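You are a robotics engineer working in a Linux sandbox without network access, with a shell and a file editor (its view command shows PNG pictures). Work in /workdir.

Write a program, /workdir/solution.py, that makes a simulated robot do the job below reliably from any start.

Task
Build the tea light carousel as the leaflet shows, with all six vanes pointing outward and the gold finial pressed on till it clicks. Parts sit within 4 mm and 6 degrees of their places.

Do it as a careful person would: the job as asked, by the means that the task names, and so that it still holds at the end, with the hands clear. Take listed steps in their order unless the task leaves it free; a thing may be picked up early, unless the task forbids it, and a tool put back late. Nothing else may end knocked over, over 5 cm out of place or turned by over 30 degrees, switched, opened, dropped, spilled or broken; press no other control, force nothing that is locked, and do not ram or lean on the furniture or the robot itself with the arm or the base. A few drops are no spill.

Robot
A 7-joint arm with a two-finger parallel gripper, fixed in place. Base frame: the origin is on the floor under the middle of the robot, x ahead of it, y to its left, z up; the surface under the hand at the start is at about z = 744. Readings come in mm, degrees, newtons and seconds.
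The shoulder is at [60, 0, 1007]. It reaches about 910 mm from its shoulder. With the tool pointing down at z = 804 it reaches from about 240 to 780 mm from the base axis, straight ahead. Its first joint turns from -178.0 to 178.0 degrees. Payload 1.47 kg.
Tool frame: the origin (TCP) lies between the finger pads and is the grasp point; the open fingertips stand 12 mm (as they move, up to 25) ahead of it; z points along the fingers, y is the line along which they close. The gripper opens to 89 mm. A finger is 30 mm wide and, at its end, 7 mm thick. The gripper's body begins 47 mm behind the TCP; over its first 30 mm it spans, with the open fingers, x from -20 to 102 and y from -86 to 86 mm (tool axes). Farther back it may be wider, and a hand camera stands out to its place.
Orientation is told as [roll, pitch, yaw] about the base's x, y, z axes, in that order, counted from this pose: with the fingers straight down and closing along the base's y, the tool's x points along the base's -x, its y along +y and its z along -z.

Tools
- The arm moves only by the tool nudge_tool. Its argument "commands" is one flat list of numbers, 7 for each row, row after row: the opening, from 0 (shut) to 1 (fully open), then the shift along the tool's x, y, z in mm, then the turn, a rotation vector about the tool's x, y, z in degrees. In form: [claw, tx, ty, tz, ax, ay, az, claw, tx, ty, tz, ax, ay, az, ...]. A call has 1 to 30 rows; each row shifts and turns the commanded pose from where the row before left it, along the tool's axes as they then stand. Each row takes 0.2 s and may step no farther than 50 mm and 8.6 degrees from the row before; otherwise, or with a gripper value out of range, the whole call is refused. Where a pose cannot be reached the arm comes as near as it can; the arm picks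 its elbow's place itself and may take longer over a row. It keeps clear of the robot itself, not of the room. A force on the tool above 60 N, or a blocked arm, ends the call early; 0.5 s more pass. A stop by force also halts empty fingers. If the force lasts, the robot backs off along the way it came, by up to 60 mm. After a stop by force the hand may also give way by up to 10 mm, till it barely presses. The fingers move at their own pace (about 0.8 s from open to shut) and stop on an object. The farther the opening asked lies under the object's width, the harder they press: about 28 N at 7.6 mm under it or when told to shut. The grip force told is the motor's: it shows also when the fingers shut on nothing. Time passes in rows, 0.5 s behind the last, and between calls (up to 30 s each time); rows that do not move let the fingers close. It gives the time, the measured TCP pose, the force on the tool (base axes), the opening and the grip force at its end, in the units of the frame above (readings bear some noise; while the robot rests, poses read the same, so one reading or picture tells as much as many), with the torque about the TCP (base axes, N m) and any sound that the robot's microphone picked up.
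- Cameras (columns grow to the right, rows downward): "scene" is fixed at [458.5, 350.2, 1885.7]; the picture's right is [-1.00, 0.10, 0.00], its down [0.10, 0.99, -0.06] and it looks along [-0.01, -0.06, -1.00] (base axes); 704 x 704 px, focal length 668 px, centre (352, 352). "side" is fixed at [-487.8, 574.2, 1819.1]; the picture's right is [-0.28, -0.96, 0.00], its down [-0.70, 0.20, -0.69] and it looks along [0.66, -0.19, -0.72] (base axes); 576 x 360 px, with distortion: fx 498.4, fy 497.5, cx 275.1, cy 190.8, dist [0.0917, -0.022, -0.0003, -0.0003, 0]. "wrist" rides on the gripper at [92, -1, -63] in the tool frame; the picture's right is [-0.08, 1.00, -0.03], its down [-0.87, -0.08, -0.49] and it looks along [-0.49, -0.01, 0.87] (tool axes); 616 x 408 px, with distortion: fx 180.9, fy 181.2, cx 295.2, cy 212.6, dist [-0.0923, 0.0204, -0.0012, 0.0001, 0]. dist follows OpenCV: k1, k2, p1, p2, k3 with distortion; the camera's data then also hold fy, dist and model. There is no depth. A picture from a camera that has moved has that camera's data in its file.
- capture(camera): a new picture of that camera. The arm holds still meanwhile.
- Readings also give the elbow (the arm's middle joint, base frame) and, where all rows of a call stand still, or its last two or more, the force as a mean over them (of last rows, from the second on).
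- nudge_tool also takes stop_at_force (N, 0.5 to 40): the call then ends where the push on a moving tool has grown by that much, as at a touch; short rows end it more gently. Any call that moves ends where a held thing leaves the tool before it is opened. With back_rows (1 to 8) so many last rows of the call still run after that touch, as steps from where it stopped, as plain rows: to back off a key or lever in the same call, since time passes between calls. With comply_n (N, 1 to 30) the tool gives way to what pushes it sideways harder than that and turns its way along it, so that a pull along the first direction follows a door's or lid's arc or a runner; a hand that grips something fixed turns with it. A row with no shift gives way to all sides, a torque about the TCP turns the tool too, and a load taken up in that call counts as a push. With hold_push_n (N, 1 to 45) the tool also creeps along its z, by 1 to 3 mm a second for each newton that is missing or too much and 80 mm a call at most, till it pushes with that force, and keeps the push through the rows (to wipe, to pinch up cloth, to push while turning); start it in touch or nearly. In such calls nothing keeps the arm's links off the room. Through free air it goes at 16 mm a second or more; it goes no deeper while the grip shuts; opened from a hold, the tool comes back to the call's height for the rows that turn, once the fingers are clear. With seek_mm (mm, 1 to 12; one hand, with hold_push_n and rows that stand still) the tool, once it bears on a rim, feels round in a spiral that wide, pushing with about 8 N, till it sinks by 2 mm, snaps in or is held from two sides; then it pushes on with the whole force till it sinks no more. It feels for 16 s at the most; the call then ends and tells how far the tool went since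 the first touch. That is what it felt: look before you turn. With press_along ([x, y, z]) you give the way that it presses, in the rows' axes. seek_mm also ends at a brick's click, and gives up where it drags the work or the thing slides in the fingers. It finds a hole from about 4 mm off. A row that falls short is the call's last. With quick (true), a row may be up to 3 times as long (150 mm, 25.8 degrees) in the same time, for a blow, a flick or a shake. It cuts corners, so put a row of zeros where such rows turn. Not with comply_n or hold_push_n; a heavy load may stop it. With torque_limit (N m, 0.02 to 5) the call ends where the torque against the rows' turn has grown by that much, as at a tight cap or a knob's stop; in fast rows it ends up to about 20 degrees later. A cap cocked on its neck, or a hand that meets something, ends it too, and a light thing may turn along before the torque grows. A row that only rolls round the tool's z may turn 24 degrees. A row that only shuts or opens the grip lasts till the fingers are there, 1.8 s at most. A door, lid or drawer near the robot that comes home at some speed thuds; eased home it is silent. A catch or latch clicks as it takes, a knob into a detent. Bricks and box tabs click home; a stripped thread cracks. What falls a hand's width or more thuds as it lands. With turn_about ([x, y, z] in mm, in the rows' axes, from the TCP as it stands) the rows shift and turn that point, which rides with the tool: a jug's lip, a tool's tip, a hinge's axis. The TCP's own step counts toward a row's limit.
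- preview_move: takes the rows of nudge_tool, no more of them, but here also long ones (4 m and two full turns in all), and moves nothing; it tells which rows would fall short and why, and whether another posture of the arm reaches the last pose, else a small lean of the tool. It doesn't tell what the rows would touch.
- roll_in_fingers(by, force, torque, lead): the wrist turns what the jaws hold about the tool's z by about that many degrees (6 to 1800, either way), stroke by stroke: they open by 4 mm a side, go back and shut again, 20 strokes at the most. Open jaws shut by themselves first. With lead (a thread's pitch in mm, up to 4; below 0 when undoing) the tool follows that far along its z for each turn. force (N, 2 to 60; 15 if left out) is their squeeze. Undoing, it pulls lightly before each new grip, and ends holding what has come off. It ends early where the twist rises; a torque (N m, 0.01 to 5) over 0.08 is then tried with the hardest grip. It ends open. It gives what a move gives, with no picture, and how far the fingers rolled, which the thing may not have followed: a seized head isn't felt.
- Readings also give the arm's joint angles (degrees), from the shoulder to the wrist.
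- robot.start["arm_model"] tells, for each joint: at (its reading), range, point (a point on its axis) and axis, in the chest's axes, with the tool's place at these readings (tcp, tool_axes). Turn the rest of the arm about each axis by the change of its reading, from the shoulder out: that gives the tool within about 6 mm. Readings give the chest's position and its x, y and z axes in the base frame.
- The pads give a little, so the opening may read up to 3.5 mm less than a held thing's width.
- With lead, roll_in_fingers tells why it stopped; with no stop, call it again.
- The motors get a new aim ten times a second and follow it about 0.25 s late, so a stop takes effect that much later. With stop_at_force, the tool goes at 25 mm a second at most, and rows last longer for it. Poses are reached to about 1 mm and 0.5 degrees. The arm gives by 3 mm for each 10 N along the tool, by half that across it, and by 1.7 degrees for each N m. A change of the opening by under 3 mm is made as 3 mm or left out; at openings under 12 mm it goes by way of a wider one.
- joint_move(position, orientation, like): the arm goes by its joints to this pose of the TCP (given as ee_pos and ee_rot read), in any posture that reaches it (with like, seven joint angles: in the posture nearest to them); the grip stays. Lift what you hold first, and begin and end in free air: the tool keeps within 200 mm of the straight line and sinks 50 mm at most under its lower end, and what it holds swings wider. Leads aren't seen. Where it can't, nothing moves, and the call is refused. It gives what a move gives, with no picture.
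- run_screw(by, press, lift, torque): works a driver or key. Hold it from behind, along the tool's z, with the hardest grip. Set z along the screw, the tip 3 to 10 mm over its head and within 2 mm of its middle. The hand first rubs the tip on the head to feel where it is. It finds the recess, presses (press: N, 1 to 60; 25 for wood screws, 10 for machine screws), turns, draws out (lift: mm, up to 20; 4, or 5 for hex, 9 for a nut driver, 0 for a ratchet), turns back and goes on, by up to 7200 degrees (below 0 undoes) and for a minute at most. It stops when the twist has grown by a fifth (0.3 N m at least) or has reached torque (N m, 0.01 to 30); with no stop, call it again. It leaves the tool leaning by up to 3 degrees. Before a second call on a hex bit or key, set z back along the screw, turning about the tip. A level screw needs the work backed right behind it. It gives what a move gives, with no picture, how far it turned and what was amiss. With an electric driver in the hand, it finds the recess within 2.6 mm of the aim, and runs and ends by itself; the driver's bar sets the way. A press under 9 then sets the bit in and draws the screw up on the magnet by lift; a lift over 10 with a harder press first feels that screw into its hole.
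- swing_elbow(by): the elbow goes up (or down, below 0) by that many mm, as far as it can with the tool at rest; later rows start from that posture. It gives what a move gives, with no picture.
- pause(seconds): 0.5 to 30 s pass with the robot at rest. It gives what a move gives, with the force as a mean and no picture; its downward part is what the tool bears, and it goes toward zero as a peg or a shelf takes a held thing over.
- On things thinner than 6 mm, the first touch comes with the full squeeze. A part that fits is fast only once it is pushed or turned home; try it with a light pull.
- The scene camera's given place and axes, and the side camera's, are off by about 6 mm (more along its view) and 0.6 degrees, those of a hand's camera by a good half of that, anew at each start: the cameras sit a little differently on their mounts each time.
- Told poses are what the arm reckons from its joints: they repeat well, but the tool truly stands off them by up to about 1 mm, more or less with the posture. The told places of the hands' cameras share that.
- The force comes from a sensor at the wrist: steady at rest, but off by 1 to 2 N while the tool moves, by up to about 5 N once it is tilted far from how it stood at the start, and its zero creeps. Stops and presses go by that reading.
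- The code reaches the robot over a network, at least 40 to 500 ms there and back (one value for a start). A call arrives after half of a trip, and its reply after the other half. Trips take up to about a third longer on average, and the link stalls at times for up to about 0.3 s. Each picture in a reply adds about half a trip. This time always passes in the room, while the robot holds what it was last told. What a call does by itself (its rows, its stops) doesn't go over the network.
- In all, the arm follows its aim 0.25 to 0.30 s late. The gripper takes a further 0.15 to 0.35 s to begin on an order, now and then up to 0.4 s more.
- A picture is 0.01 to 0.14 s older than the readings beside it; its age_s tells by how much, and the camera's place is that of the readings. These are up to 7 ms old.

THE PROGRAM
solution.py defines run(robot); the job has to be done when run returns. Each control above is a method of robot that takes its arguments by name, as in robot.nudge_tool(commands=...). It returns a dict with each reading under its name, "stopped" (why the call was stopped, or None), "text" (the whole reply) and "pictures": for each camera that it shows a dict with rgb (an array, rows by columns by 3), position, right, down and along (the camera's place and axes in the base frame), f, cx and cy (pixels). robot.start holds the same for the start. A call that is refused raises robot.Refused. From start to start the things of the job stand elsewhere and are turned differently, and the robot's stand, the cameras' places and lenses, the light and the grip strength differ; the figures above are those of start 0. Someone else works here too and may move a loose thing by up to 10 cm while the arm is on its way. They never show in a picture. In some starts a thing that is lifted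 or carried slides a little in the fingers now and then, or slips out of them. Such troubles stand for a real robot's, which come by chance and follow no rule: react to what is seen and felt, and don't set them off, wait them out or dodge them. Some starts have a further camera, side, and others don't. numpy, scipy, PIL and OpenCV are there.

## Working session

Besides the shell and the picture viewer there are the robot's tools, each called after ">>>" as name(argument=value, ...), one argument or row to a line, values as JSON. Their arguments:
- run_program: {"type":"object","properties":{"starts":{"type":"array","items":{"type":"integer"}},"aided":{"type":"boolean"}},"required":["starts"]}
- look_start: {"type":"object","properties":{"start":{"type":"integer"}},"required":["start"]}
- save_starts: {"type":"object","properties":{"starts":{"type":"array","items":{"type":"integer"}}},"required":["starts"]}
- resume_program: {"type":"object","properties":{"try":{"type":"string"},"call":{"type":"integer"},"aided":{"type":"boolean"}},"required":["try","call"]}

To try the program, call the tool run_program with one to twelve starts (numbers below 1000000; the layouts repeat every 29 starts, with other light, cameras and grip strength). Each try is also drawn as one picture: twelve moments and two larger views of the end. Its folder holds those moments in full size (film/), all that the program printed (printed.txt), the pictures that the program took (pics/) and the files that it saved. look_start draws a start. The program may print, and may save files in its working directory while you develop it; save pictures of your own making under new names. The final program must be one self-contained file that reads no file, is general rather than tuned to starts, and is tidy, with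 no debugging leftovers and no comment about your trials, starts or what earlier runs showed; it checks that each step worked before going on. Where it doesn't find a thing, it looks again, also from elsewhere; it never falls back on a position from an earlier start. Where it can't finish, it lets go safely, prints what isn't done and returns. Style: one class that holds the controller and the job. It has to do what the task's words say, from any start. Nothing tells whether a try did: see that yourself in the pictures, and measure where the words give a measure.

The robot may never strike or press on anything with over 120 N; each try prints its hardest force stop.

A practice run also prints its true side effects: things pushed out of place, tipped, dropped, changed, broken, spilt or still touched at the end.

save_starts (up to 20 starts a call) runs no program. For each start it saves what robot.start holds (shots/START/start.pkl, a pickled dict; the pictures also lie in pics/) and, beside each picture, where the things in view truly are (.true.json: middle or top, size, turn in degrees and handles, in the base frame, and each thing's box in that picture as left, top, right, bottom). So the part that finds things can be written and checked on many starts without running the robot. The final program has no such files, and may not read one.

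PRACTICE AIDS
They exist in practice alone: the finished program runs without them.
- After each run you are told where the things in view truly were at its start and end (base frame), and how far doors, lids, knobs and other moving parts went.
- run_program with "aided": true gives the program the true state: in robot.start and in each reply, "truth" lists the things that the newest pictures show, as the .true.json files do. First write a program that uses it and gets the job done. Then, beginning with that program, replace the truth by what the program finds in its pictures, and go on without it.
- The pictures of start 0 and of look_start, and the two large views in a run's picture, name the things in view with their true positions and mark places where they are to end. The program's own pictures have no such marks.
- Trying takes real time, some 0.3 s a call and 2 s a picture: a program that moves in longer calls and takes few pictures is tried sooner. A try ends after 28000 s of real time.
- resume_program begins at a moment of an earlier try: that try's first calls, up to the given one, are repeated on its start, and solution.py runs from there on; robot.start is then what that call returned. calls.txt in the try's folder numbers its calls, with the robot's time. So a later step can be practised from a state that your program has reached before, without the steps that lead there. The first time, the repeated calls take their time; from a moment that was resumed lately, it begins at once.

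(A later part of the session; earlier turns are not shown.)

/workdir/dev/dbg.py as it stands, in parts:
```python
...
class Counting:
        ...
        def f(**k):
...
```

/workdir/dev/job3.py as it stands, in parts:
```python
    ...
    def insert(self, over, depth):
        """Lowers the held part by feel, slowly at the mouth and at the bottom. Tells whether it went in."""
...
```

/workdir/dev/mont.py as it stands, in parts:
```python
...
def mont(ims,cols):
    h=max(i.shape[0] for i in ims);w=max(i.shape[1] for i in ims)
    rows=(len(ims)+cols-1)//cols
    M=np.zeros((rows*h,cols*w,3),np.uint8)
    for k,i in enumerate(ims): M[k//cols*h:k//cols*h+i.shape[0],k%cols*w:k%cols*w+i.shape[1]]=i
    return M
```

```bash
cd /workdir && dev/q
```

```text
## 021_start10
 22 calibrated 0.939 740.07 [446.77 351.1 740.
tea 56 recognise tree {'reach': 12} False 0.07 [446. 24. 740.] [0. 0. 0.] 1.0
tea 133 seat 0.8 [0.54 0.84 1.97] [-1.16 0.91 0.08]
hub hub (1 to go): a hub is not where it was seen.
hub 315 travel [ 21. -53. -29. 130. -23. 99. 31.] planned [-32. -42. -0. 131. -0. 91. -0.]
fini 342 plan False 9.22 az 76 z [ 0.06 0.25 -0.97] gc 5.6 cpu 0.1
fini 348 plan False 9.04 az 73 z [ 0.08 0.25 -0.97] gc 5.6 cpu 0.1
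fini 354 PUTDOWN
fini  ! 395 ['heard: snap'] [-0.2, -0.4, 34.0]
vane 425 seat 0.74 [ 0.17 -0.24 -0.79] [-1.79 4.4 0.55]
vane 507 seat 0.8 [-0.42 -0.13 -0.26] [-0.07 3.45 0.22]
vane END None cpu 137 real 1063
## 021_start11
 25 calibrated 0.974 734.2 [ 469.08 -152.56 73
tea 44 recognise finial {'reach': 12} False 0.37 [ 296. -140. 744.] [0. 0. 0.] 0.0
tea 139 feel False off [ 0.09 -0.19 5.38] F [0.5, 0.6, -0.2]
fini 354 plan False 7.38 az -174 z [-0.26 -0.03 -0.97] gc 2.8 cpu 0.6
fini 361 recognise finial {} True 0.84 [ 333. -137. 744.] [37.06 3.65 -0.01] -0.0
fini 361 plan False 7.99 az -172 z [ 0. 0. -1.] gc 4.2 cpu 0.4
fini 364 plan False 7.97 az -172 z [ 0. 0. -1.] gc 4.2 cpu 0.4
fini 370 PUTDOWN
fini 393 inhand True [0.51 0.2 0.97] [-0.33 -0.77 0.31] [-0.66 0.49] 0.59
fini  ! 410 ['heard: snap'] [-0.1, 0.3, 17.6]
vane vane (6 to go): the vane left the fingers.
vane 432 travel [-66. -94. 25. 120. 47. 144. -86.] planned [ 60. -42. 0. 131. 0. 91. -0.]
vane  ! 440 ['heard: thud'] [-0.2, 0.2, -0.9]
vane 459 bearer [-1.12 -1.24 0.34] [ 0.36 -0.54 33.36] tilt [-0.11 -0.5 ] [0.76 0.77]
vane 468 bearer [2.93 0.9 0.62] [-0.45 0.55 1.01] tilt [ 0.62 -0.19] [0.73 0.76]
vane 468 seat 0.74 [ 0.45 -0.03 -0.62] [-1.66 4.17 0.85]
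vane 494 seat 0.72 [ 0.62 -0.23 0. ] [-1.95 4.37 0.12]
vane 494 plan False 7.49 az -154 z [-0.12 0.15 -0.98] gc 4.8 cpu 0.5
vane 499 recognise vane {} True 0.78 [ 505. -269. 752.] [-86.42 -19.16 1.97] 0.86
vane 499 plan False inf cpu 0.7
vane 499 DRAG [ 504.87 -268.85 752.33]
vane vane (4 to go): the fingers missed the vane.
vane 507 plan False inf cpu 0.7
vane 513 plan False inf cpu 0.7
vane 513 DRAG [ 504.99 -269.02 752.33]
vane vane (4 to go): the arm did not get through (out of reach).
vane 550 plan False inf cpu 0.8
vane 556 plan False inf cpu 0.8
vane 556 DRAG [ 505.04 -269.79 752.33]
vane vane (3 to go): the vane cannot be reached.
vane 560 plan False inf cpu 0.8
vane 565 plan False inf cpu 0.8
vane 565 DRAG [ 504.92 -269.56 752.31]
vane vane (3 to go): the vane cannot be reached.
vane 569 plan False 3.68 az -15 z [ 0.03 -0.41 -0.91] gc 2.1 cpu 0.2
vane 577 plan False 3.64 az -13 z [ 0. -0.5 -0.87] gc 1.7 cpu 0.2
vane 583 PUTDOWN
vane 588 plan False inf cpu 0.8
vane 594 plan False inf cpu 0.8
vane 594 DRAG [ 504.79 -269.68 752.31]
vane vane (3 to go): the vane cannot be reached.
vane 598 plan False 4.99 az -13 z [ 0.18 -0.46 -0.87] gc 2.3 cpu 0.2
vane 606 plan False 5.47 az -17 z [ 0.21 -0.38 -0.9 ] gc 3.5 cpu 0.2
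vane 611 inhand False [ 0.56 0.16 -0.13] [4.78 0.82 2.73]
vane 612 PUTDOWN
vane  ! 615 stopped in row 10: the held thing left the tool [] [0.5, 0.2, -0.3]
vane vane (3 to go): the vane left the fingers.
vane 656 plan False 3.82 az -69 z [-0.02 0.04 -1. ] gc 2.9 cpu 0.1
vane 663 recognise vane {} True 0.5 [604. 140. 741.] [ 5.37 -11.52 0. ] 0.17
vane 663 plan False 3.72 az -69 z [-0.02 0.04 -1. ] gc 2.9 cpu 0.1
vane 669 PUTDOWN
vane 704 seat 0.66 [ 0.49 -0.39 -0.15] [-1.13 4.17 -0.09]
vane 704 plan False inf cpu 0.8
vane 712 plan False inf cpu 0.8
vane 712 DRAG [ 505. -269.78 752.31]
vane vane (1 to go): the vane cannot be reached.
vane 716 plan False inf cpu 0.8
vane 721 plan False inf cpu 0.8
vane 721 DRAG [ 504.67 -269.75 752.3 ]
vane vane (1 to go): the vane cannot be reached.
vane 725 plan False inf cpu 0.8
vane 730 plan False inf cpu 0.8
vane 730 DRAG [ 504.9 -269.78 752.31]
vane vane (1 to go): the vane cannot be reached.
vane 734 plan False inf cpu 0.8
vane 739 plan False inf cpu 0.8
vane 739 DRAG [ 504.86 -269.87 752.31]
vane vane (1 to go): the vane cannot be reached.
vane 743 plan False inf cpu 0.8
vane 749 plan False inf cpu 0.8
vane 749 DRAG [ 504.79 -270.03 752.31]
vane vane (1 to go): the vane cannot be reached.
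vane 752 plan False inf cpu 0.8
vane 757 plan False inf cpu 0.8
vane 757 DRAG [ 504.83 -270.11 752.31]
vane vane (1 to go): the vane cannot be reached.
vane Not done: vane (1 to go) and the steps after it.
vane END vane (1 to go) cpu 193 real 1300
## 021_start12
 20 calibrated 0.977 741.1 [497.83 -88.47 741.
tree 266 seat 0.72 [-2.07 0.85 -0.7 ] [-0.12 0.7 0.74]
tree 290 feel False off [-0.06 0.28 7.14] F [-0.3, -0.8, -0.9]
fini  ! 361 ['heard: snap'] [0.4, -0.6, 17.0]
vane 390 seat 0.74 [ 0.53 -0.24 -0.72] [-1.92 4.15 0.06]
vane 416 seat 0.8 [ 0.36 0.37 -0.17] [-0.2 3.72 1.27]
vane 445 plan False 13.71 az 75 z [-0.27 -0.23 -0.94] gc 6.4 cpu 0.6
vane 451 plan False 20.74 az 72 z [-0.27 -0.09 -0.96] gc 12.5 cpu 0.6
vane vane (3 to go): the fingers missed the vane.
vane 457 feel False off [-2.2 -0.33 -7.59] F [0.8, -0.5, -0.1]
vane 461 plan False 9.86 az 72 z [-0.3 -0.1 -0.95] gc 5.7 cpu 0.6
vane 468 plan False 11.61 az 72 z [-0.27 -0.09 -0.96] gc 5.7 cpu 0.5
vane 474 PUTDOWN
vane 536 plan False 3.57 az -36 z [-0.12 -0.39 -0.91] gc 1.9 cpu 0.3
vane 542 plan False 3.32 az -36 z [-0.12 -0.39 -0.91] gc 1.9 cpu 0.2
vane 548 PUTDOWN
vane END None cpu 144 real 1142
## 021_start7
 22 calibrated 0.974 745.94 [542.18 69.45 745.
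tea 40 inhand True [1.78 0.1 3.35] [ 0.23 1.05 -0.01] [-0.54 0.64] 0.75
tea 45 feel False off [-0.05 -0.09 3.78] F [-0.5, 0.1, 1.1]
tea 130 feel False off [ 0.5 -0.09 5.5 ] F [0.0, -0.5, -0.1]
spin 161 inhand True [3.71 0.48 3.66] [-0.14 0.89 0.09] [-0.33 0.13] 0.6
spin 166 feel False off [ 0.81 0. 11.26] F [0.2, -0.3, 0.3]
spin 167 feel False off [ 0.71 0.2 11.26] F [-0.1, -0.4, 0.2]
turn turntable (1 to go): the fingers missed the turntable.
tree 290 inhand True [1.13 0.18 0.78] [-0.54 1.95 0.19] [-0.5 0.59] 0.8
tree 295 feel False off [0.04 0.15 7.13] F [-0.6, -0.1, 0.3]
fini  ! 392 ['heard: snap'] [0.0, -0.7, 17.8]
vane 421 bearer [1.4 3.02 0.32] [-0.65 0.18 -0.03] tilt [0.29 0.92] [0.63 0.74]
vane 421 seat 0.57 [ 0.64 0.15 -2.32] [-1.02 1.31 -0.58]
vane 449 seat 0.8 [ 0.47 -0.08 -0.43] [-1.06 3.86 0.36]
vane 478 plan False 4.64 az -92 z [-0.29 0.02 -0.96] gc 2.5 cpu 0.3
vane 484 plan False 4.37 az -93 z [-0.29 0.02 -0.96] gc 2.5 cpu 0.3
vane 490 PUTDOWN
vane 524 plan False 3.41 az 26 z [ 0.31 -0.39 -0.87] gc 1.7 cpu 0.2
vane 531 plan False 3.08 az 25 z [ 0.31 -0.39 -0.87] gc 1.7 cpu 0.2
vane 537 PUTDOWN
vane 564 feel False off [ 0.8 -0.13 12.84] F [-0.3, -0.8, 0.2]
vane 571 seat 0.6 [ 0.28 0.19 -0.14] [-3.98 1.59 1.1 ]
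vane 571 plan False 7.68 az -7 z [-0.11 0.41 -0.91] gc 5.4 cpu 0.1
vane 577 plan False 7.31 az -7 z [-0.11 0.41 -0.91] gc 5.4 cpu 0.1
vane 583 PUTDOWN
vane END None cpu 145 real 1208
## 021_start8
 22 calibrated 0.992 731.71 [424.28 284.45 731
tea 99 feel False off [0.43 0.58 3.53] F [-0.4, 0.0, 0.5]
tree 248 recognise tree {} True 0.6 [657. 243. 732.] [-0.5 0.32 -0.03] 1.0
fini  ! 366 ['heard: snap'] [-0.1, 0.0, 10.1]
vane 396 seat 0.72 [ 0.24 -0.12 -0.47] [-2.12 4.73 0.12]
vane 423 seat 0.71 [ 0.15 0.32 -0.31] [0.03 3.46 1.33]
vane 442 bearer [-0.6 0.47 0.32] [-0.13 -0.14 3.3 ] tilt [0.52 0.69] [0.7 0.64]
vane 478 plan False 5.96 az -54 z [-0.09 0.15 -0.98] gc 4.2 cpu 0.2
vane 485 plan False 5.58 az -54 z [-0.09 0.15 -0.98] gc 4.2 cpu 0.2
vane 491 PUTDOWN
vane 522 seat 0.46 [-0.26 0.84 -0.08] [ 0.22 -2.5 -0.38]
vane 522 plan False 7.4 az -15 z [-0.05 0.42 -0.91] gc 5.4 cpu 0.3
vane 528 plan False 7.22 az -15 z [-0.05 0.42 -0.91] gc 5.4 cpu 0.3
vane vane (1 to go): the fingers missed the vane.
vane 534 feel False off [-0.71 -1.95 -6. ] F [-0.5, 0.2, -0.1]
vane 539 plan False 7.28 az -15 z [-0.06 0.42 -0.91] gc 5.4 cpu 0.3
vane 547 plan False 7.19 az -15 z [-0.06 0.42 -0.91] gc 5.4 cpu 0.2
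vane vane (1 to go): the fingers missed the vane.
vane 553 feel False off [ 0.05 -2.6 -6.79] F [-0.5, 0.2, -0.4]
vane 558 plan False 8.04 az -19 z [ 0.1 0.36 -0.93] gc 6.5 cpu 0.2
vane 566 plan False 8.78 az -18 z [ 0.1 0.36 -0.93] gc 6.5 cpu 0.2
vane 572 PUTDOWN
vane 605 seat 0.73 [ 0.13 -0.06 0.06] [-2.26 3.33 0.16]
vane END None cpu 142 real 1150
## 021_start9
 7 sight 0.51 [ 540.2 -115.64 718.43] [-0.33 -0.16 29.66]
 23 calibrated 0.932 730.95 [ 531.49 -116.38 7
tea 50 seat 0.56 [-0.58 0.51 -0.18] [3.95 5.18 0.14]
tea 50 ADOPT check_seat False
tea tea light (4 to go): the fingers missed the tea light.
tea tea light (4 to go): the fingers missed the tea light.
tea 111 inhand True [-1.25 0.78 -0.63] [-1.66 -4.18 0.07] [0.06 0.33] 0.56
tea 116 feel False off [-0.2 0. 4.13] F [-0.7, 0.2, 0.5]
tea 122 seat 0.76 [-0.37 0.77 0.22] [-0.8 6.37 0.11]
tea 122 ADOPT check_seat False
tea 154 seat 0.69 [-1.06 -0.39 0.98] [-2.06 5.35 -0.07]
tea 188 recognise block {'reach': 12} False 0.31 [ 471. -273. 731.] [0. 0. 0.] 1.0
tea 209 seat 0.78 [ 0.34 1.45 -0.05] [4.32 0.95 1.28]
tea 235 seat 0.78 [-0.74 1.02 -0.15] [ 3.85 3.08 -0.32]
tree 325 recognise tree {} True 0.38 [ 542. -371. 731.] [-1.22 -1.55 -0.02] 1.0
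fini 465 seat 0.37 [ 0.47 -0.11 1.54] [0.18 1.86 0.68]
fini  ! 472 ['heard: snap'] [-0.3, -0.5, 26.0]
vane 504 bearer [ 2.94 -1.16 0.56] [ 0.33 0.56 -0.19] tilt [ 0.96 -0.16] [0.61 0.63]
vane 504 seat 0.68 [ 0.84 -0.38 0.55] [-3.66 5.84 0.64]
vane 504 ADOPT check_seat False
vane  ! 517 ['heard: thud'] [0.1, -0.2, 0.6]
vane 522 bearer [0. 0. 0.] [0. 0. 0.] tilt [ 0.96 -0.16] [0.05 0.08]
vane vane (6 to go): the hub is not where it was.
vane 523 PUTDOWN
vane 550 bearer [0. 0. 0.] [0. 0. 0.] tilt [ 0.96 -0.16] [0.14 0.11]
vane vane (6 to go): the hub is not where it was.
vane 551 PUTDOWN
vane 580 bearer [0. 0. 0.] [0. 0. 0.] tilt [ 0.96 -0.16] [0.07 0.11]
vane vane (6 to go): the hub is not where it was.
vane 581 PUTDOWN
vane 609 bearer [0. 0. 0.] [0. 0. 0.] tilt [ 0.96 -0.16] [0.03 0.07]
vane vane (6 to go): the hub is not where it was.
vane 610 PUTDOWN
vane 637 bearer [0. 0. 0.] [0. 0. 0.] tilt [ 0.96 -0.16] [0.05 0.06]
vane vane (6 to go): the hub is not where it was.
vane 638 PUTDOWN
vane Not done: vane (6 to go) and the steps after it.
vane END vane (6 to go) cpu 176 real 1237
```

```bash
cd /workdir && dev/w 21 11 410 460; dev/w 21 9 45 100;  python3 -c "
import cv2,glob,sys
sys.path.insert(0,'dev');from mont import mont
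fs=sorted(glob.glob('runs/021_start11/pics/*scene.png'));print([f.split('/')[-1] for f in fs])
cv2.imwrite('v/a.png',mont([cv2.imread(f) for f in fs if f.split('/')[-1][:3] in ('025','433')],2))"
```

```text
! 410 ['heard: snap'] [-0.1, 0.3, 17.6]
411 ===== vane
411 plan True 4.3 az 80 z [ 0.35 -0.37 -0.86] gc 2.5 cpu 1.6
418 recognise vane {} True 1.003 [421. 140. 752.] [ 0.37 0.4 -0.03] 0.86
418 plan True 3.96 az 80 z [ 0.35 -0.36 -0.86] gc 2.5 cpu 1.6
421 feel True off [-0.43 0.14 -0.05] F [0.2, 0.4, -0.8]
422 fingers 0.0 10.8 27.4 F [0.4, 0.2, -0.7]
423 inhand False [-0.47 -0.14 -0.17] [ 0.82 0.03 -0.52]
vane (6 to go): the vane left the fingers.
425 feel True off [-0.25 -0.24 0.47] F [0.0, 0.3, -1.1]
REFUSED 429 joint_move it found no way there; nothing moved
REFUSED 430 joint_move it found no way there; nothing moved
432 travel [-66. -94. 25. 120. 47. 144. -86.] planned [ 60. -42. 0. 131. 0. 91. -0.]
REFUSED 433 joint_move it found no way there; nothing moved
REFUSED 434 joint_move it found no way there; nothing moved
439 survey {}
439 ===== vane
439 plan True 3.59 az 67 z [ 0.39 -0.33 -0.86] gc 1.6 cpu 1.5
! 440 ['heard: thud'] [-0.2, 0.2, -0.9]
447 recognise vane {} True 0.972 [330. 317. 752.] [0.73 0.07 0.02] 0.86
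447 plan True 3.15 az 67 z [ 0.39 -0.33 -0.86] gc 1.6 cpu 1.5
450 feel True off [ 0.53 0.09 -0.24] F [0.1, 0.5, -0.5]
451 fingers 0.0 10.8 28.0 F [0.3, 0.4, -0.2]
452 inhand False [0.21 0.02 0.23] [-1.55 0.03 0.08]
459 bearer [-1.12 -1.24 0.34] [ 0.36 -0.54 33.36] tilt [-0.11 -0.5 ] [0.76 0.77]
45 fingers 40.33 40.0 0.0 F [-0.1, 0.2, -0.1]
50 seat 0.56 [-0.58 0.51 -0.18] [3.95 5.18 0.14]
50 ADOPT check_seat False
50 ===== tea light
50 plan True 4.0 az 30 z [ 0.18 0.09 -0.98] gc 0.4 cpu 2.1
55 recognise tea light {} True 0.63 [600. -77. 748.] [ 0.68 0.36 -0. ] 0.994
55 plan True 3.96 az 28 z [ 0.06 0.02 -1. ] gc 0.2 cpu 1.9
58 recognise tea light {} True 0.65 [600. -76. 748.] [-0. 0.39 -0. ] 0.994
58 plan True 3.91 az -33 z [-0.09 -0.06 -0.99] gc 0.0 cpu 2.1
62 feel True off [0.05 0.23 0.17] F [0.1, 0.1, -0.2]
63 fingers 30.83 31.2 1.0 F [-0.1, 1.1, 4.1]
64 fingers 47.33 47.2 0.1 F [-0.1, 0.2, -0.3]
tea light (4 to go): the fingers missed the tea light.
65 feel True off [ 0.09 -0.13 -0.06] F [-0.3, 0.1, -0.4]
69 survey {}
69 ===== tea light
69 plan True 3.95 az -137 z [ 0.14 0.15 -0.98] gc 0.2 cpu 1.7
76 recognise tea light {} True 0.71 [601. -75. 748.] [1.22 1.22 0. ] 0.994
76 plan True 3.15 az -65 z [-0.15 0.07 -0.99] gc 0.0 cpu 1.6
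78 recognise tea light {} True 0.66 [601. -75. 748.] [ 0.08 -0.23 0.02] 0.994
78 plan True 2.92 az -55 z [-0.16 0.04 -0.99] gc 0.0 cpu 1.8
83 feel True off [ 0.02 -0.69 -0.07] F [-0.1, 0.3, -0.1]
84 fingers 30.83 32.1 2.5 F [-0.8, 0.2, 2.1]
85 fingers 47.33 47.6 0.0 F [-0.3, 0.3, -0.1]
tea light (4 to go): the fingers missed the tea light.
86 feel True off [-0.23 0.01 0.21] F [-0.2, 0.0, -0.3]
90 survey {}
90 ===== tea light
90 plan True 3.49 az -114 z [ 0.01 0.06 -1. ] gc 0.0 cpu 1.9
97 recognise tea light {} True 0.69 [602. -77. 748.] [ 1.49 -0.51 -1.14] 0.987
97 plan True 3.1 az -64 z [-0.08 -0. -1. ] gc 0.0 cpu 2.0
99 recognise tea light {} True 0.71 [602. -77. 748.] [-0.13 -0.13 0.01] 0.987
99 plan True 3.46 az -81 z [-0.04 0.01 -1. ] gc 0.0 cpu 2.3
['000_scene.png', '002_scene.png', '006_scene.png', '031_scene.png', '032_scene.png', '036_scene.png', '478_scene.png', '484_scene.png', '563_scene.png', '578_scene.png', '617_scene.png', '626_scene.png', '656_scene.png', '678_scene.png', '776_scene.png', '785_scene.png', '794_scene.png', '803_scene.png', '812_scene.png', '820_scene.png']Traceback (most recent call last):
  File "<string>", line 5, in <module>
    cv2.imwrite('v/a.png',mont([cv2.imread(f) for f in fs if f.split('/')[-1][:3] in ('025','433')],2))
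                          ~~~~^^^^^^^^^^^^^^^^^^^^^^^^^^^^^^^^^^^^^^^^^^^^^^^^^^^^^^^^^^^^^^^^^^^^^^^^
  File "/workdir/dev/mont.py", line 3, in mont
    h=max(i.shape[0] for i in ims);w=max(i.shape[1] for i in ims)
ValueError: max() iterable argument is empty
```

View /workdir/v/a.png

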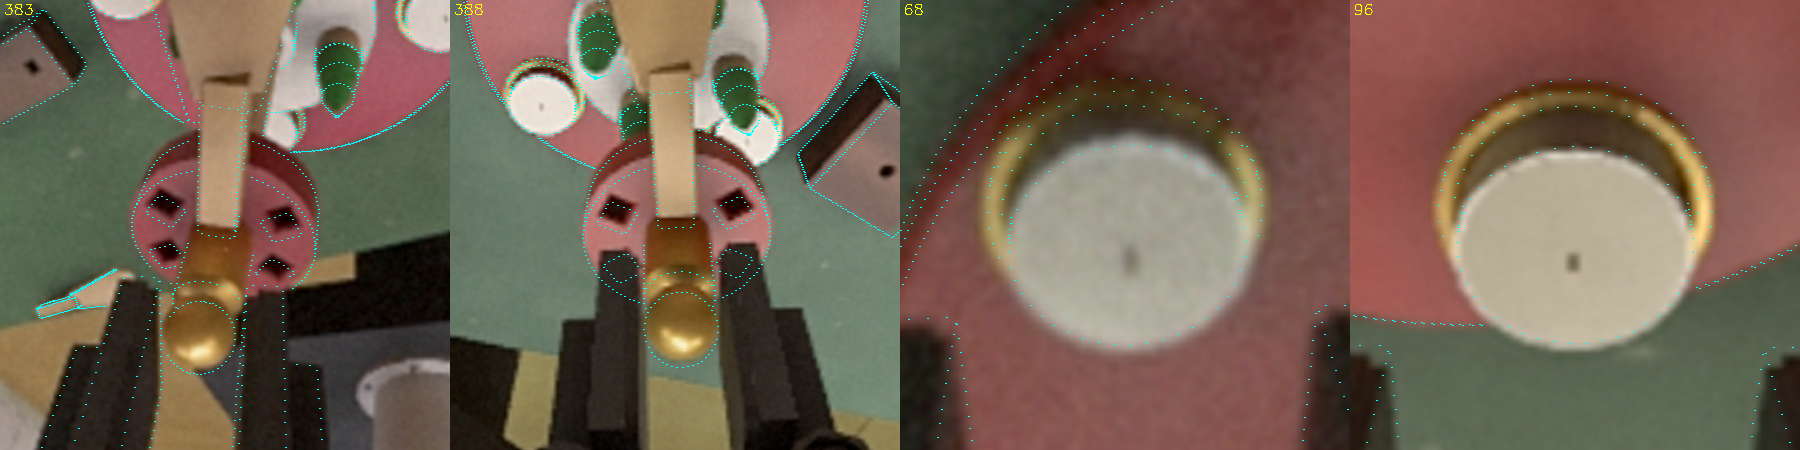

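```bash
cd /workdir && python3 -c "
import cv2,glob,sys
sys.path.insert(0,'dev');from mont import mont
cv2.imwrite('v/a.png',mont([cv2.resize(cv2.imread(f'runs/021_start11/pics/{n}_scene.png'),(560,560)) for n in ('036','478','484')],3))"; dev/x "
many([(21,9,50,'tea light',35),(21,9,58,'tea light',35),(21,9,61,'tea light',35),(21,9,504,'hub',90)],size=420)
os.rename('v/a.png','v/b.png')"; python3 -c "
import cv2,glob,sys
sys.path.insert(0,'dev');from mont import mont
cv2.imwrite('v/a.png',mont([cv2.resize(cv2.imread(f'runs/021_start11/pics/{n}_scene.png'),(560,560)) for n in ('036','478','484')],3))"; sed -n 425,442p runs/021_start11/calls.txt | tr '\n' ';'
```

```text
425 721.0 s nudge_tool;426 722.7 s nudge_tool;427 724.9 s joint_move;428 727.5 s joint_move;429 727.5 s capture;430 731.3 s nudge_tool;431 734.5 s nudge_tool;432 735.7 s nudge_tool;433 735.8 s capture;434 739.6 s nudge_tool;435 743.0 s nudge_tool;436 746.4 s joint_move;437 746.5 s capture;438 749.9 s joint_move;439 750.0 s capture;440 754.0 s nudge_tool;441 756.0 s joint_move;442 758.0 s joint_move;
```

View /workdir/v/a.png

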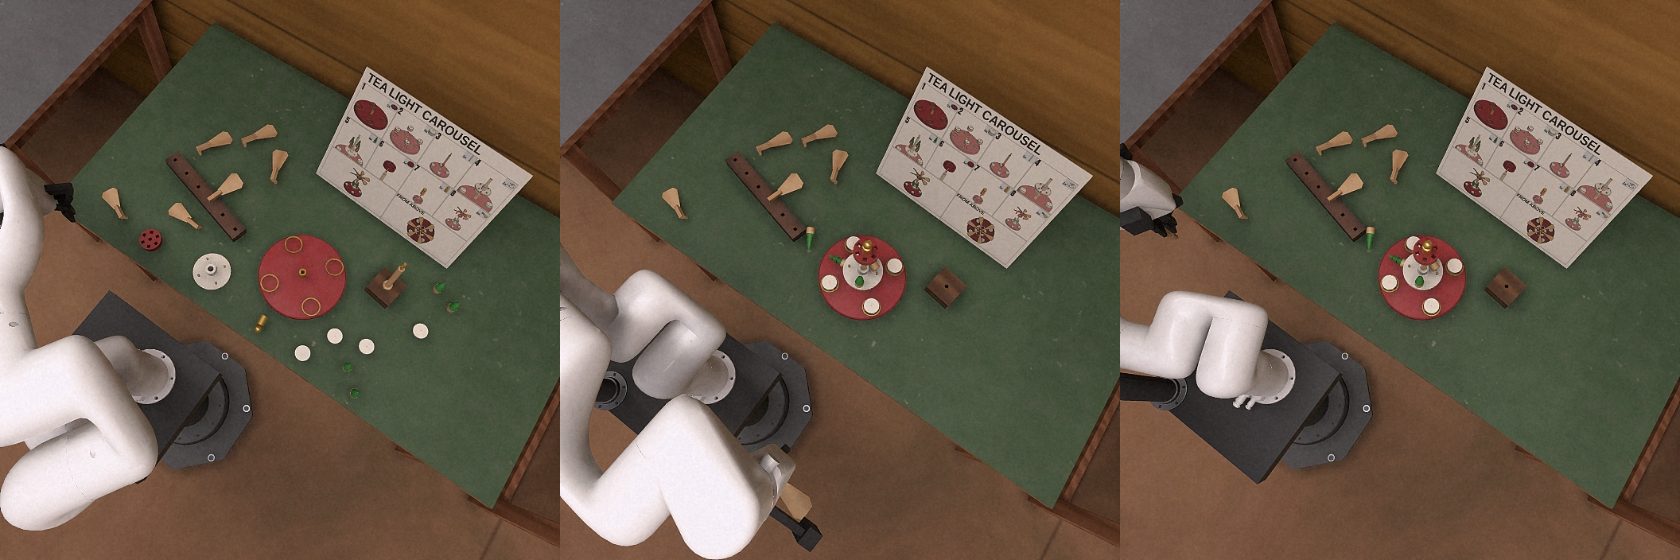

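View /workdir/v/b.png

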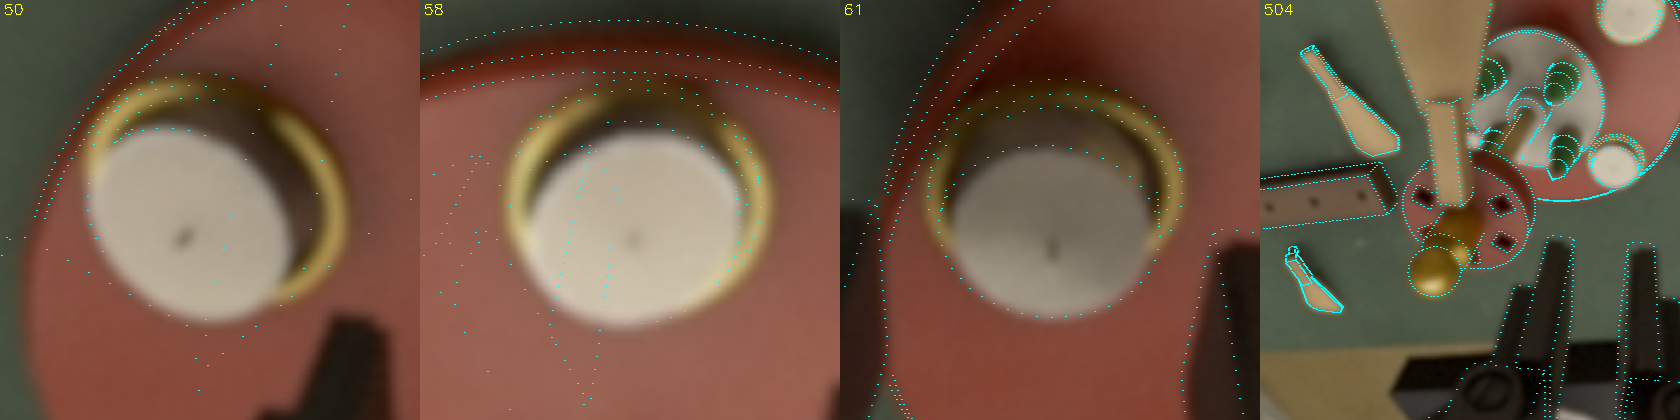

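```bash
cd /workdir && dev/x "
ims=[]
for s in (0,1,2,3,4,5,6,7,8,9,10,11):
    st=pickle.load(open(f'shots/{s}/start.pkl','rb'));v=View(st['pictures']['scene'])
    ims.append(rect(v,np.array([0,0,740.]),np.array([1.,0,0]),np.array([0,1.,0]),(-300,200),(-250,250),k=0.6,grid=50,gain=0.6))
cv2.imwrite('v/a.png',mont(ims,6))
"
```

```text
(no output)
```

View /workdir/v/a.png

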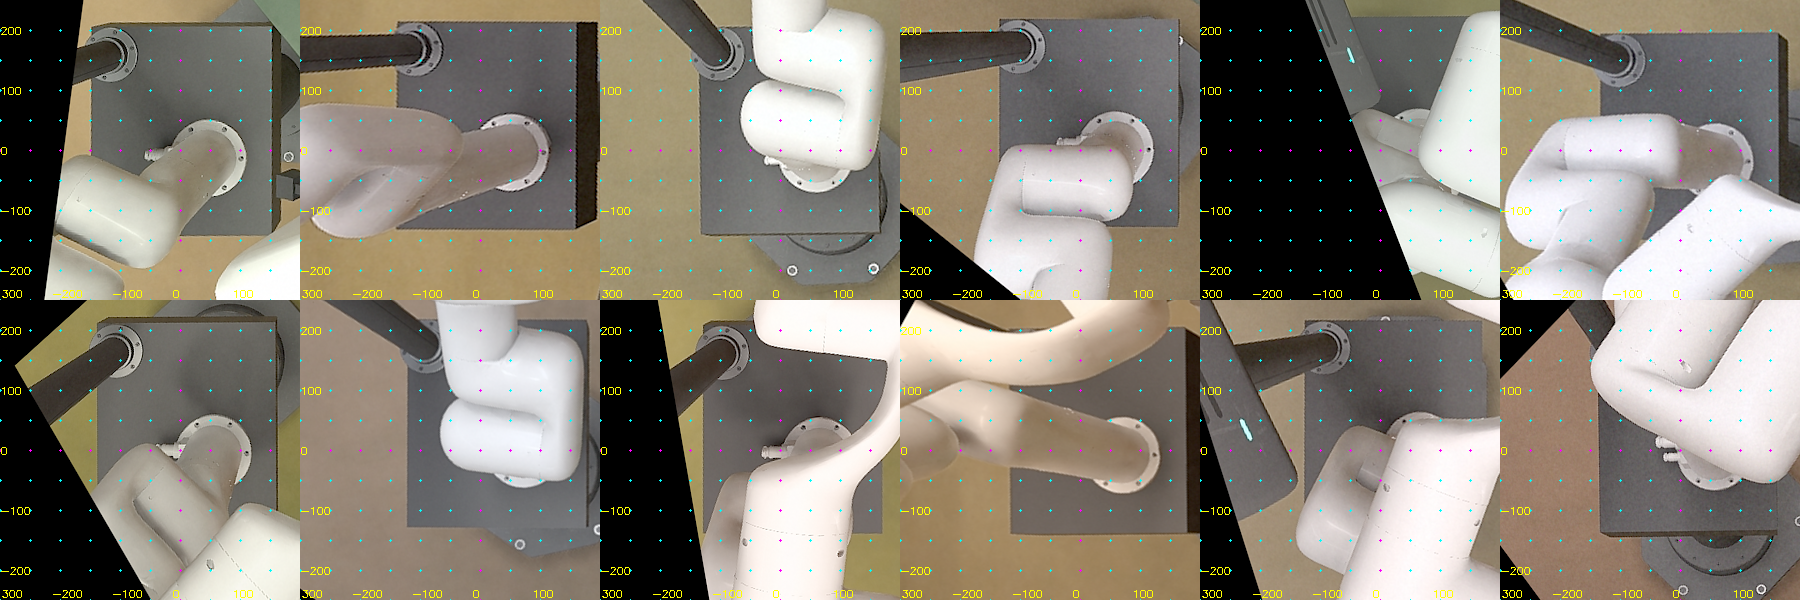

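```bash
cd /workdir && for d in runs/02[01]_*; do echo -n "$d: "; grep -E "fingers (29|3[0-3])\." $d/printed.txt | awk '{printf "%s/%s/%s  ", $4,$5,$6}'; grep -m1 "fingers 0.0 1[234]" $d/printed.txt | awk '{print "full", $6}'; done; dev/w 21 9 28 45; dev/w 21 9 100 135; dev/w 21 7 172 200
```

```text
runs/020_start2: 31.18/35.5/11.1  31.18/35.5/10.8  31.18/35.3/10.1  31.18/35.5/10.4  29.48/29.5/0.0  full 28.0
runs/020_start4: 32.97/37.2/9.8  32.97/36.8/9.5  32.97/37.2/9.0  32.97/37.2/10.2  30.71/31.2/0.2  29.67/29.6/0.1  full 28.4
runs/020_start5: 32.89/37.3/13.2  32.89/36.3/13.1  32.89/37.3/13.3  32.89/37.3/13.1  30.65/30.7/0.1  29.63/29.7/0.0  full 27.6
runs/020_start6: 30.93/34.3/10.8  30.93/35.3/12.6  30.93/34.8/10.2  30.93/34.8/13.5  29.31/29.3/0.0  full 27.8
runs/021_start10: 31.1/34.6/12.7  31.1/34.9/13.3  31.1/34.9/12.5  31.1/34.6/12.8  29.42/29.4/0.0  full 28.0
runs/021_start11: 32.41/36.8/15.7  32.41/36.3/15.2  32.41/36.8/14.9  32.41/36.8/17.2  30.32/30.8/0.1  29.38/29.2/0.1  full 28.2
runs/021_start12: 32.55/36.7/10.4  32.55/36.7/10.4  32.55/36.3/8.5  32.55/36.3/10.8  30.41/30.8/0.1  full 27.9
runs/021_start7: 32.42/36.3/12.7  32.42/36.3/13.2  32.42/36.9/13.3  32.42/36.9/15.2  30.33/30.3/0.0  full 28.3
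runs/021_start8: 33.09/35.9/7.4  33.09/36.5/6.9  33.09/35.9/6.5  33.09/36.5/7.1  30.78/31.2/0.1  full 28.2
runs/021_start9: 30.83/33.2/7.4  30.83/31.2/1.0  30.83/32.1/2.5  30.83/33.6/5.7  30.83/34.0/7.3  30.83/33.6/6.4  30.83/33.6/6.8  30.83/33.2/7.6  29.24/29.5/0.1  full 23.6
29 recognise tea light {} True 0.9 [ 349. -167. 731.] [-1.59 0.65 -0.01] 1.0
29 plan True 2.02 az -91 z [-0. 0. -1.] gc 0.0 cpu 1.3
32 feel True off [ 0.11 -0.12 0.2 ] F [0.0, 0.1, 0.0]
33 fingers 30.83 33.2 7.4 F [-0.1, 0.1, 0.1]
34 inhand False [-0.3 0.88 -0.31] [-0.18 -0.42 0. ]
41 inhand False [ 0.07 -0.08 -0.06] [ 0.11 -0.12 -0. ] [0.02 0.07] 0.45
41 bearer [-0.34 0.57 -0.98] [-0. 0.03 0.08] tilt [0.03 0. ] [0.5 0.6]
43 bearer [ 0.08 -0.02 -0.14] [0.02 0.01 0. ] tilt [ 0.04 -0.01] [0.5 0.6 0.55]
44 feel False off [ 0.22 -0. 2.73] F [-0.1, 0.1, 0.9]
45 fingers 40.33 40.0 0.0 F [-0.1, 0.2, -0.1]
104 feel True off [ 0.34 0.31 -0.16] F [-0.1, 0.5, -0.1]
105 fingers 30.83 33.6 5.7 F [-0.7, 0.2, -0.1]
106 inhand False [-0.15 -0.18 -0.21] [-1.05 -0.63 0.2 ]
111 inhand True [-1.25 0.78 -0.63] [-1.66 -4.18 0.07] [0.06 0.33] 0.56
113 inhand False [-0. 0.32 -0.01] [-1.52 -0.09 0.16] [-0. 0.01] 0.55
113 bearer [ 0.59 -0.53 -0. ] [ 0.01 0.02 -0.7 ] tilt [ 0.06 -0.03] [0.56 0.6 ]
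115 bearer [-0.15 0.14 -0.04] [0.01 0. 0.08] tilt [ 0.06 -0.04] [0.54 0.54 0.59]
116 feel False off [-0.2 0. 4.13] F [-0.7, 0.2, 0.5]
117 fingers 40.33 40.0 0.1 F [-0.4, 0.3, -0.1]
122 seat 0.76 [-0.37 0.77 0.22] [-0.8 6.37 0.11]
122 ADOPT check_seat False
122 ===== tea light
122 plan True 3.77 az -90 z [-0.02 0.06 -1. ] gc 0.0 cpu 2.3
127 recognise tea light {} True 0.71 [601. -78. 748.] [ 0.64 -0.34 0. ] 0.994
127 plan True 3.73 az -88 z [-0.02 0.2 -0.98] gc 0.2 cpu 1.9
130 recognise tea light {} True 0.75 [601. -78. 748.] [0.06 0.16 0. ] 0.994
130 plan True 3.86 az -100 z [ 0.02 0.06 -1. ] gc 0.0 cpu 2.1
135 feel True off [-0.2 -0.5 -0.47] F [-0.3, 0.3, 0.0]
173 seat 0.81 [ 0.42 -0.02 -0.44] [-0.04 -0.11 2.14]
173 ===== turntable
173 plan True 3.65 az 139 z [ 0.49 -0.42 -0.77] gc 0.8 cpu 0.3
179 recognise turntable {} True 1.12 [320. 236. 746.] [-0.83 1.23 -0.04] 1.0
179 plan True 3.3 az 139 z [ 0.49 -0.42 -0.77] gc 0.8 cpu 0.4
182 feel True off [ 0.28 0.44 -0.14] F [-0.2, -0.3, -0.2]
183 fingers 0.0 0.0 20.8 F [-0.3, 0.0, 0.0]
184 fingers 37.33 36.9 0.0 F [-0.3, 0.0, -0.4]
turntable (1 to go): the fingers missed the turntable.
185 feel True off [-0.52 -0.16 -0.04] F [-0.4, -0.4, -0.3]
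REFUSED 187 joint_move it found no way there; nothing moved
190 survey {}
190 ===== turntable
190 plan True 3.84 az -88 z [-0.02 0.64 -0.77] gc 0.8 cpu 0.4
197 recognise turntable {} True 1.05 [365. 199. 746.] [-0.34 0.55 -0.05] 1.0
197 plan True 3.72 az -88 z [-0.02 0.64 -0.77] gc 0.8 cpu 0.4
200 feel True off [ 0.61 0.44 -0.06] F [-0.4, -0.5, 0.4]
```

```bash
cd /workdir && dev/x "
R=Run((21,9));ims=[]
print([n for n in R.L if n<160])
for n in (34,43,47,61,82,103,106,137):
    j,v=R.at(n,'after');t=min(j.all('tea light'),key=lambda t:np.linalg.norm(t.pose.p-j.tool.p));p=j.tool@j.in_hand if j.held else t.pose
    c=v.project(p([0,0,10]));im=overlay(v,[],c,38*v.pixels_per_mm(p.p),330);cv2.putText(im,str(n),(3,14),0,0.5,(0,255,255));ims.append(im)
    print(n,p.p,p.R[:,2],j.tool([0,0,tip_ahead(j.width)]),j.level)
cv2.imwrite('v/a.png',mont(ims,4))"
```

```text
[4, 7, 10, 12, 14, 16, 18, 20, 23, 24, 26, 29, 31, 34, 39, 41, 43, 47, 50, 52, 55, 58, 61, 69, 73, 76, 78, 82, 90, 94, 97, 99, 103, 106, 111, 113, 115, 119, 122, 124, 127, 130, 134, 137, 143, 145, 147, 151, 154, 158]
34 [ 349.2  -167.1   730.17] [ 0.   -0.01  1.  ] [ 350.09 -167.42  735.22] 730.9453756348433
43 [600.6  -76.18 759.98] [ 0. -0.  1.] [601.07 -75.63 765.02] 730.9453756348433
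47 [600.03 -76.5  748.89] [ 0. -0.  1.] [601.05 -75.59 798.2 ] 730.9453756348433
61 [599.9  -76.29 747.89] [0.09 0.07 0.99] [601.84 -73.46 774.16] 730.9453756348433
82 [600.75 -76.02 749.25] [0.06 0.1  0.99] [600.96 -69.4  776.27] 730.9453756348433
103 [601.81 -76.95 748.43] [0.01 0.16 0.99] [602.17 -70.9  776.24] 730.9453756348433
106 [602.54 -76.82 748.09] [0.03 0.15 0.99] [601.97 -70.56 754.64] 730.9453756348433
137 [600.86 -78.56 749.02] [0.   0.12 0.99] [601.49 -73.38 755.8 ] 730.9453756348433
```

View /workdir/v/a.png

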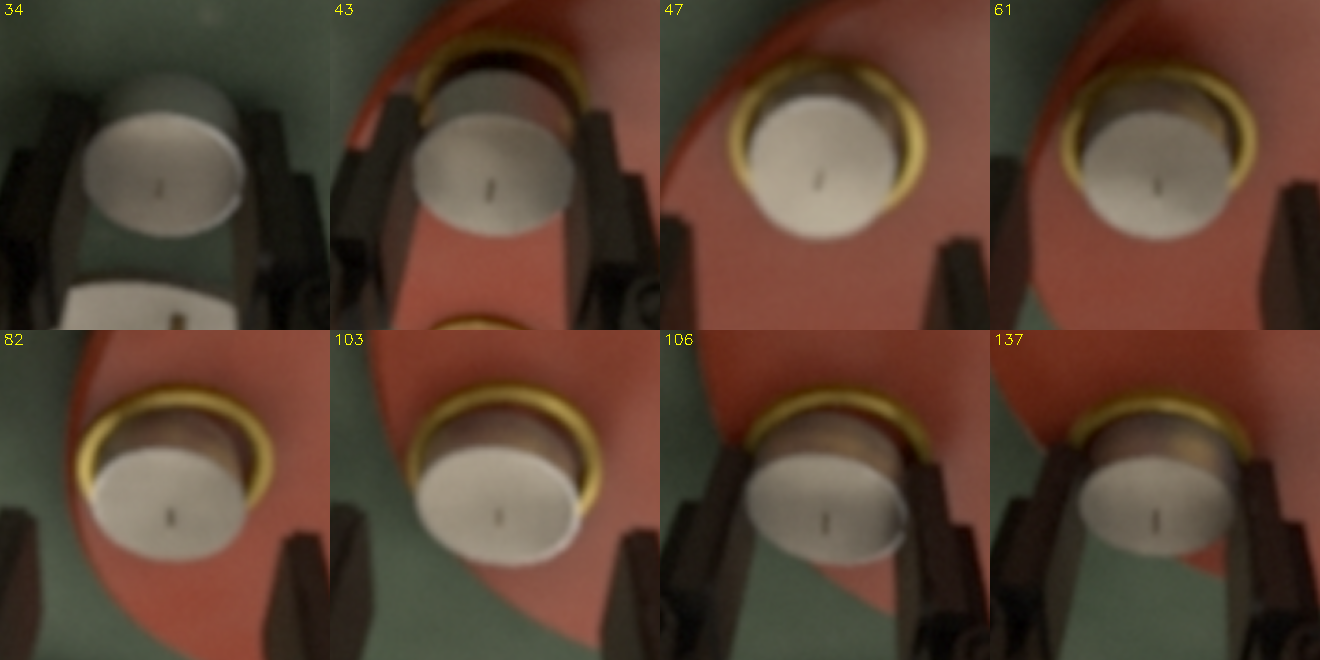

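```bash
cd /workdir && dev/x "
ims=[]
for r,ns in (((21,9),(29,31,47,58,78,119,151,0,1,2)),((21,8),(0,1)),((21,11),(0,1)),((21,12),(0,))):
  R=Run(r);seat=[n for n,e in R.L.items() if e['by']=='check_seat']
  for n in ns:
    if n<5: n=seat[n+(3 if r[1]==9 else 0)]
    j,v=R.at(n,'after');t=min(j.all('tea light'),key=lambda t:np.linalg.norm(t.pose.p-j.tool.p))
    im=rect(v,t.pose.p+15.4*j.scale*UP,np.array([1.,0,0]),np.array([0,1.,0]),(-26,26),(-26,26),k=6,grid=100)
    for a in range(0,360,10): cv2.circle(im,(156+6*18.95*j.scale*toward(a)[:2]).round().astype(int).tolist(),1,(255,255,0),-1)
    cv2.putText(im,f'{r[1]}:{n}',(3,14),0,0.5,(0,255,255));ims.append(im)
cv2.imwrite('v/a.png',mont(ims,5))"
```

```text
(no output)
```

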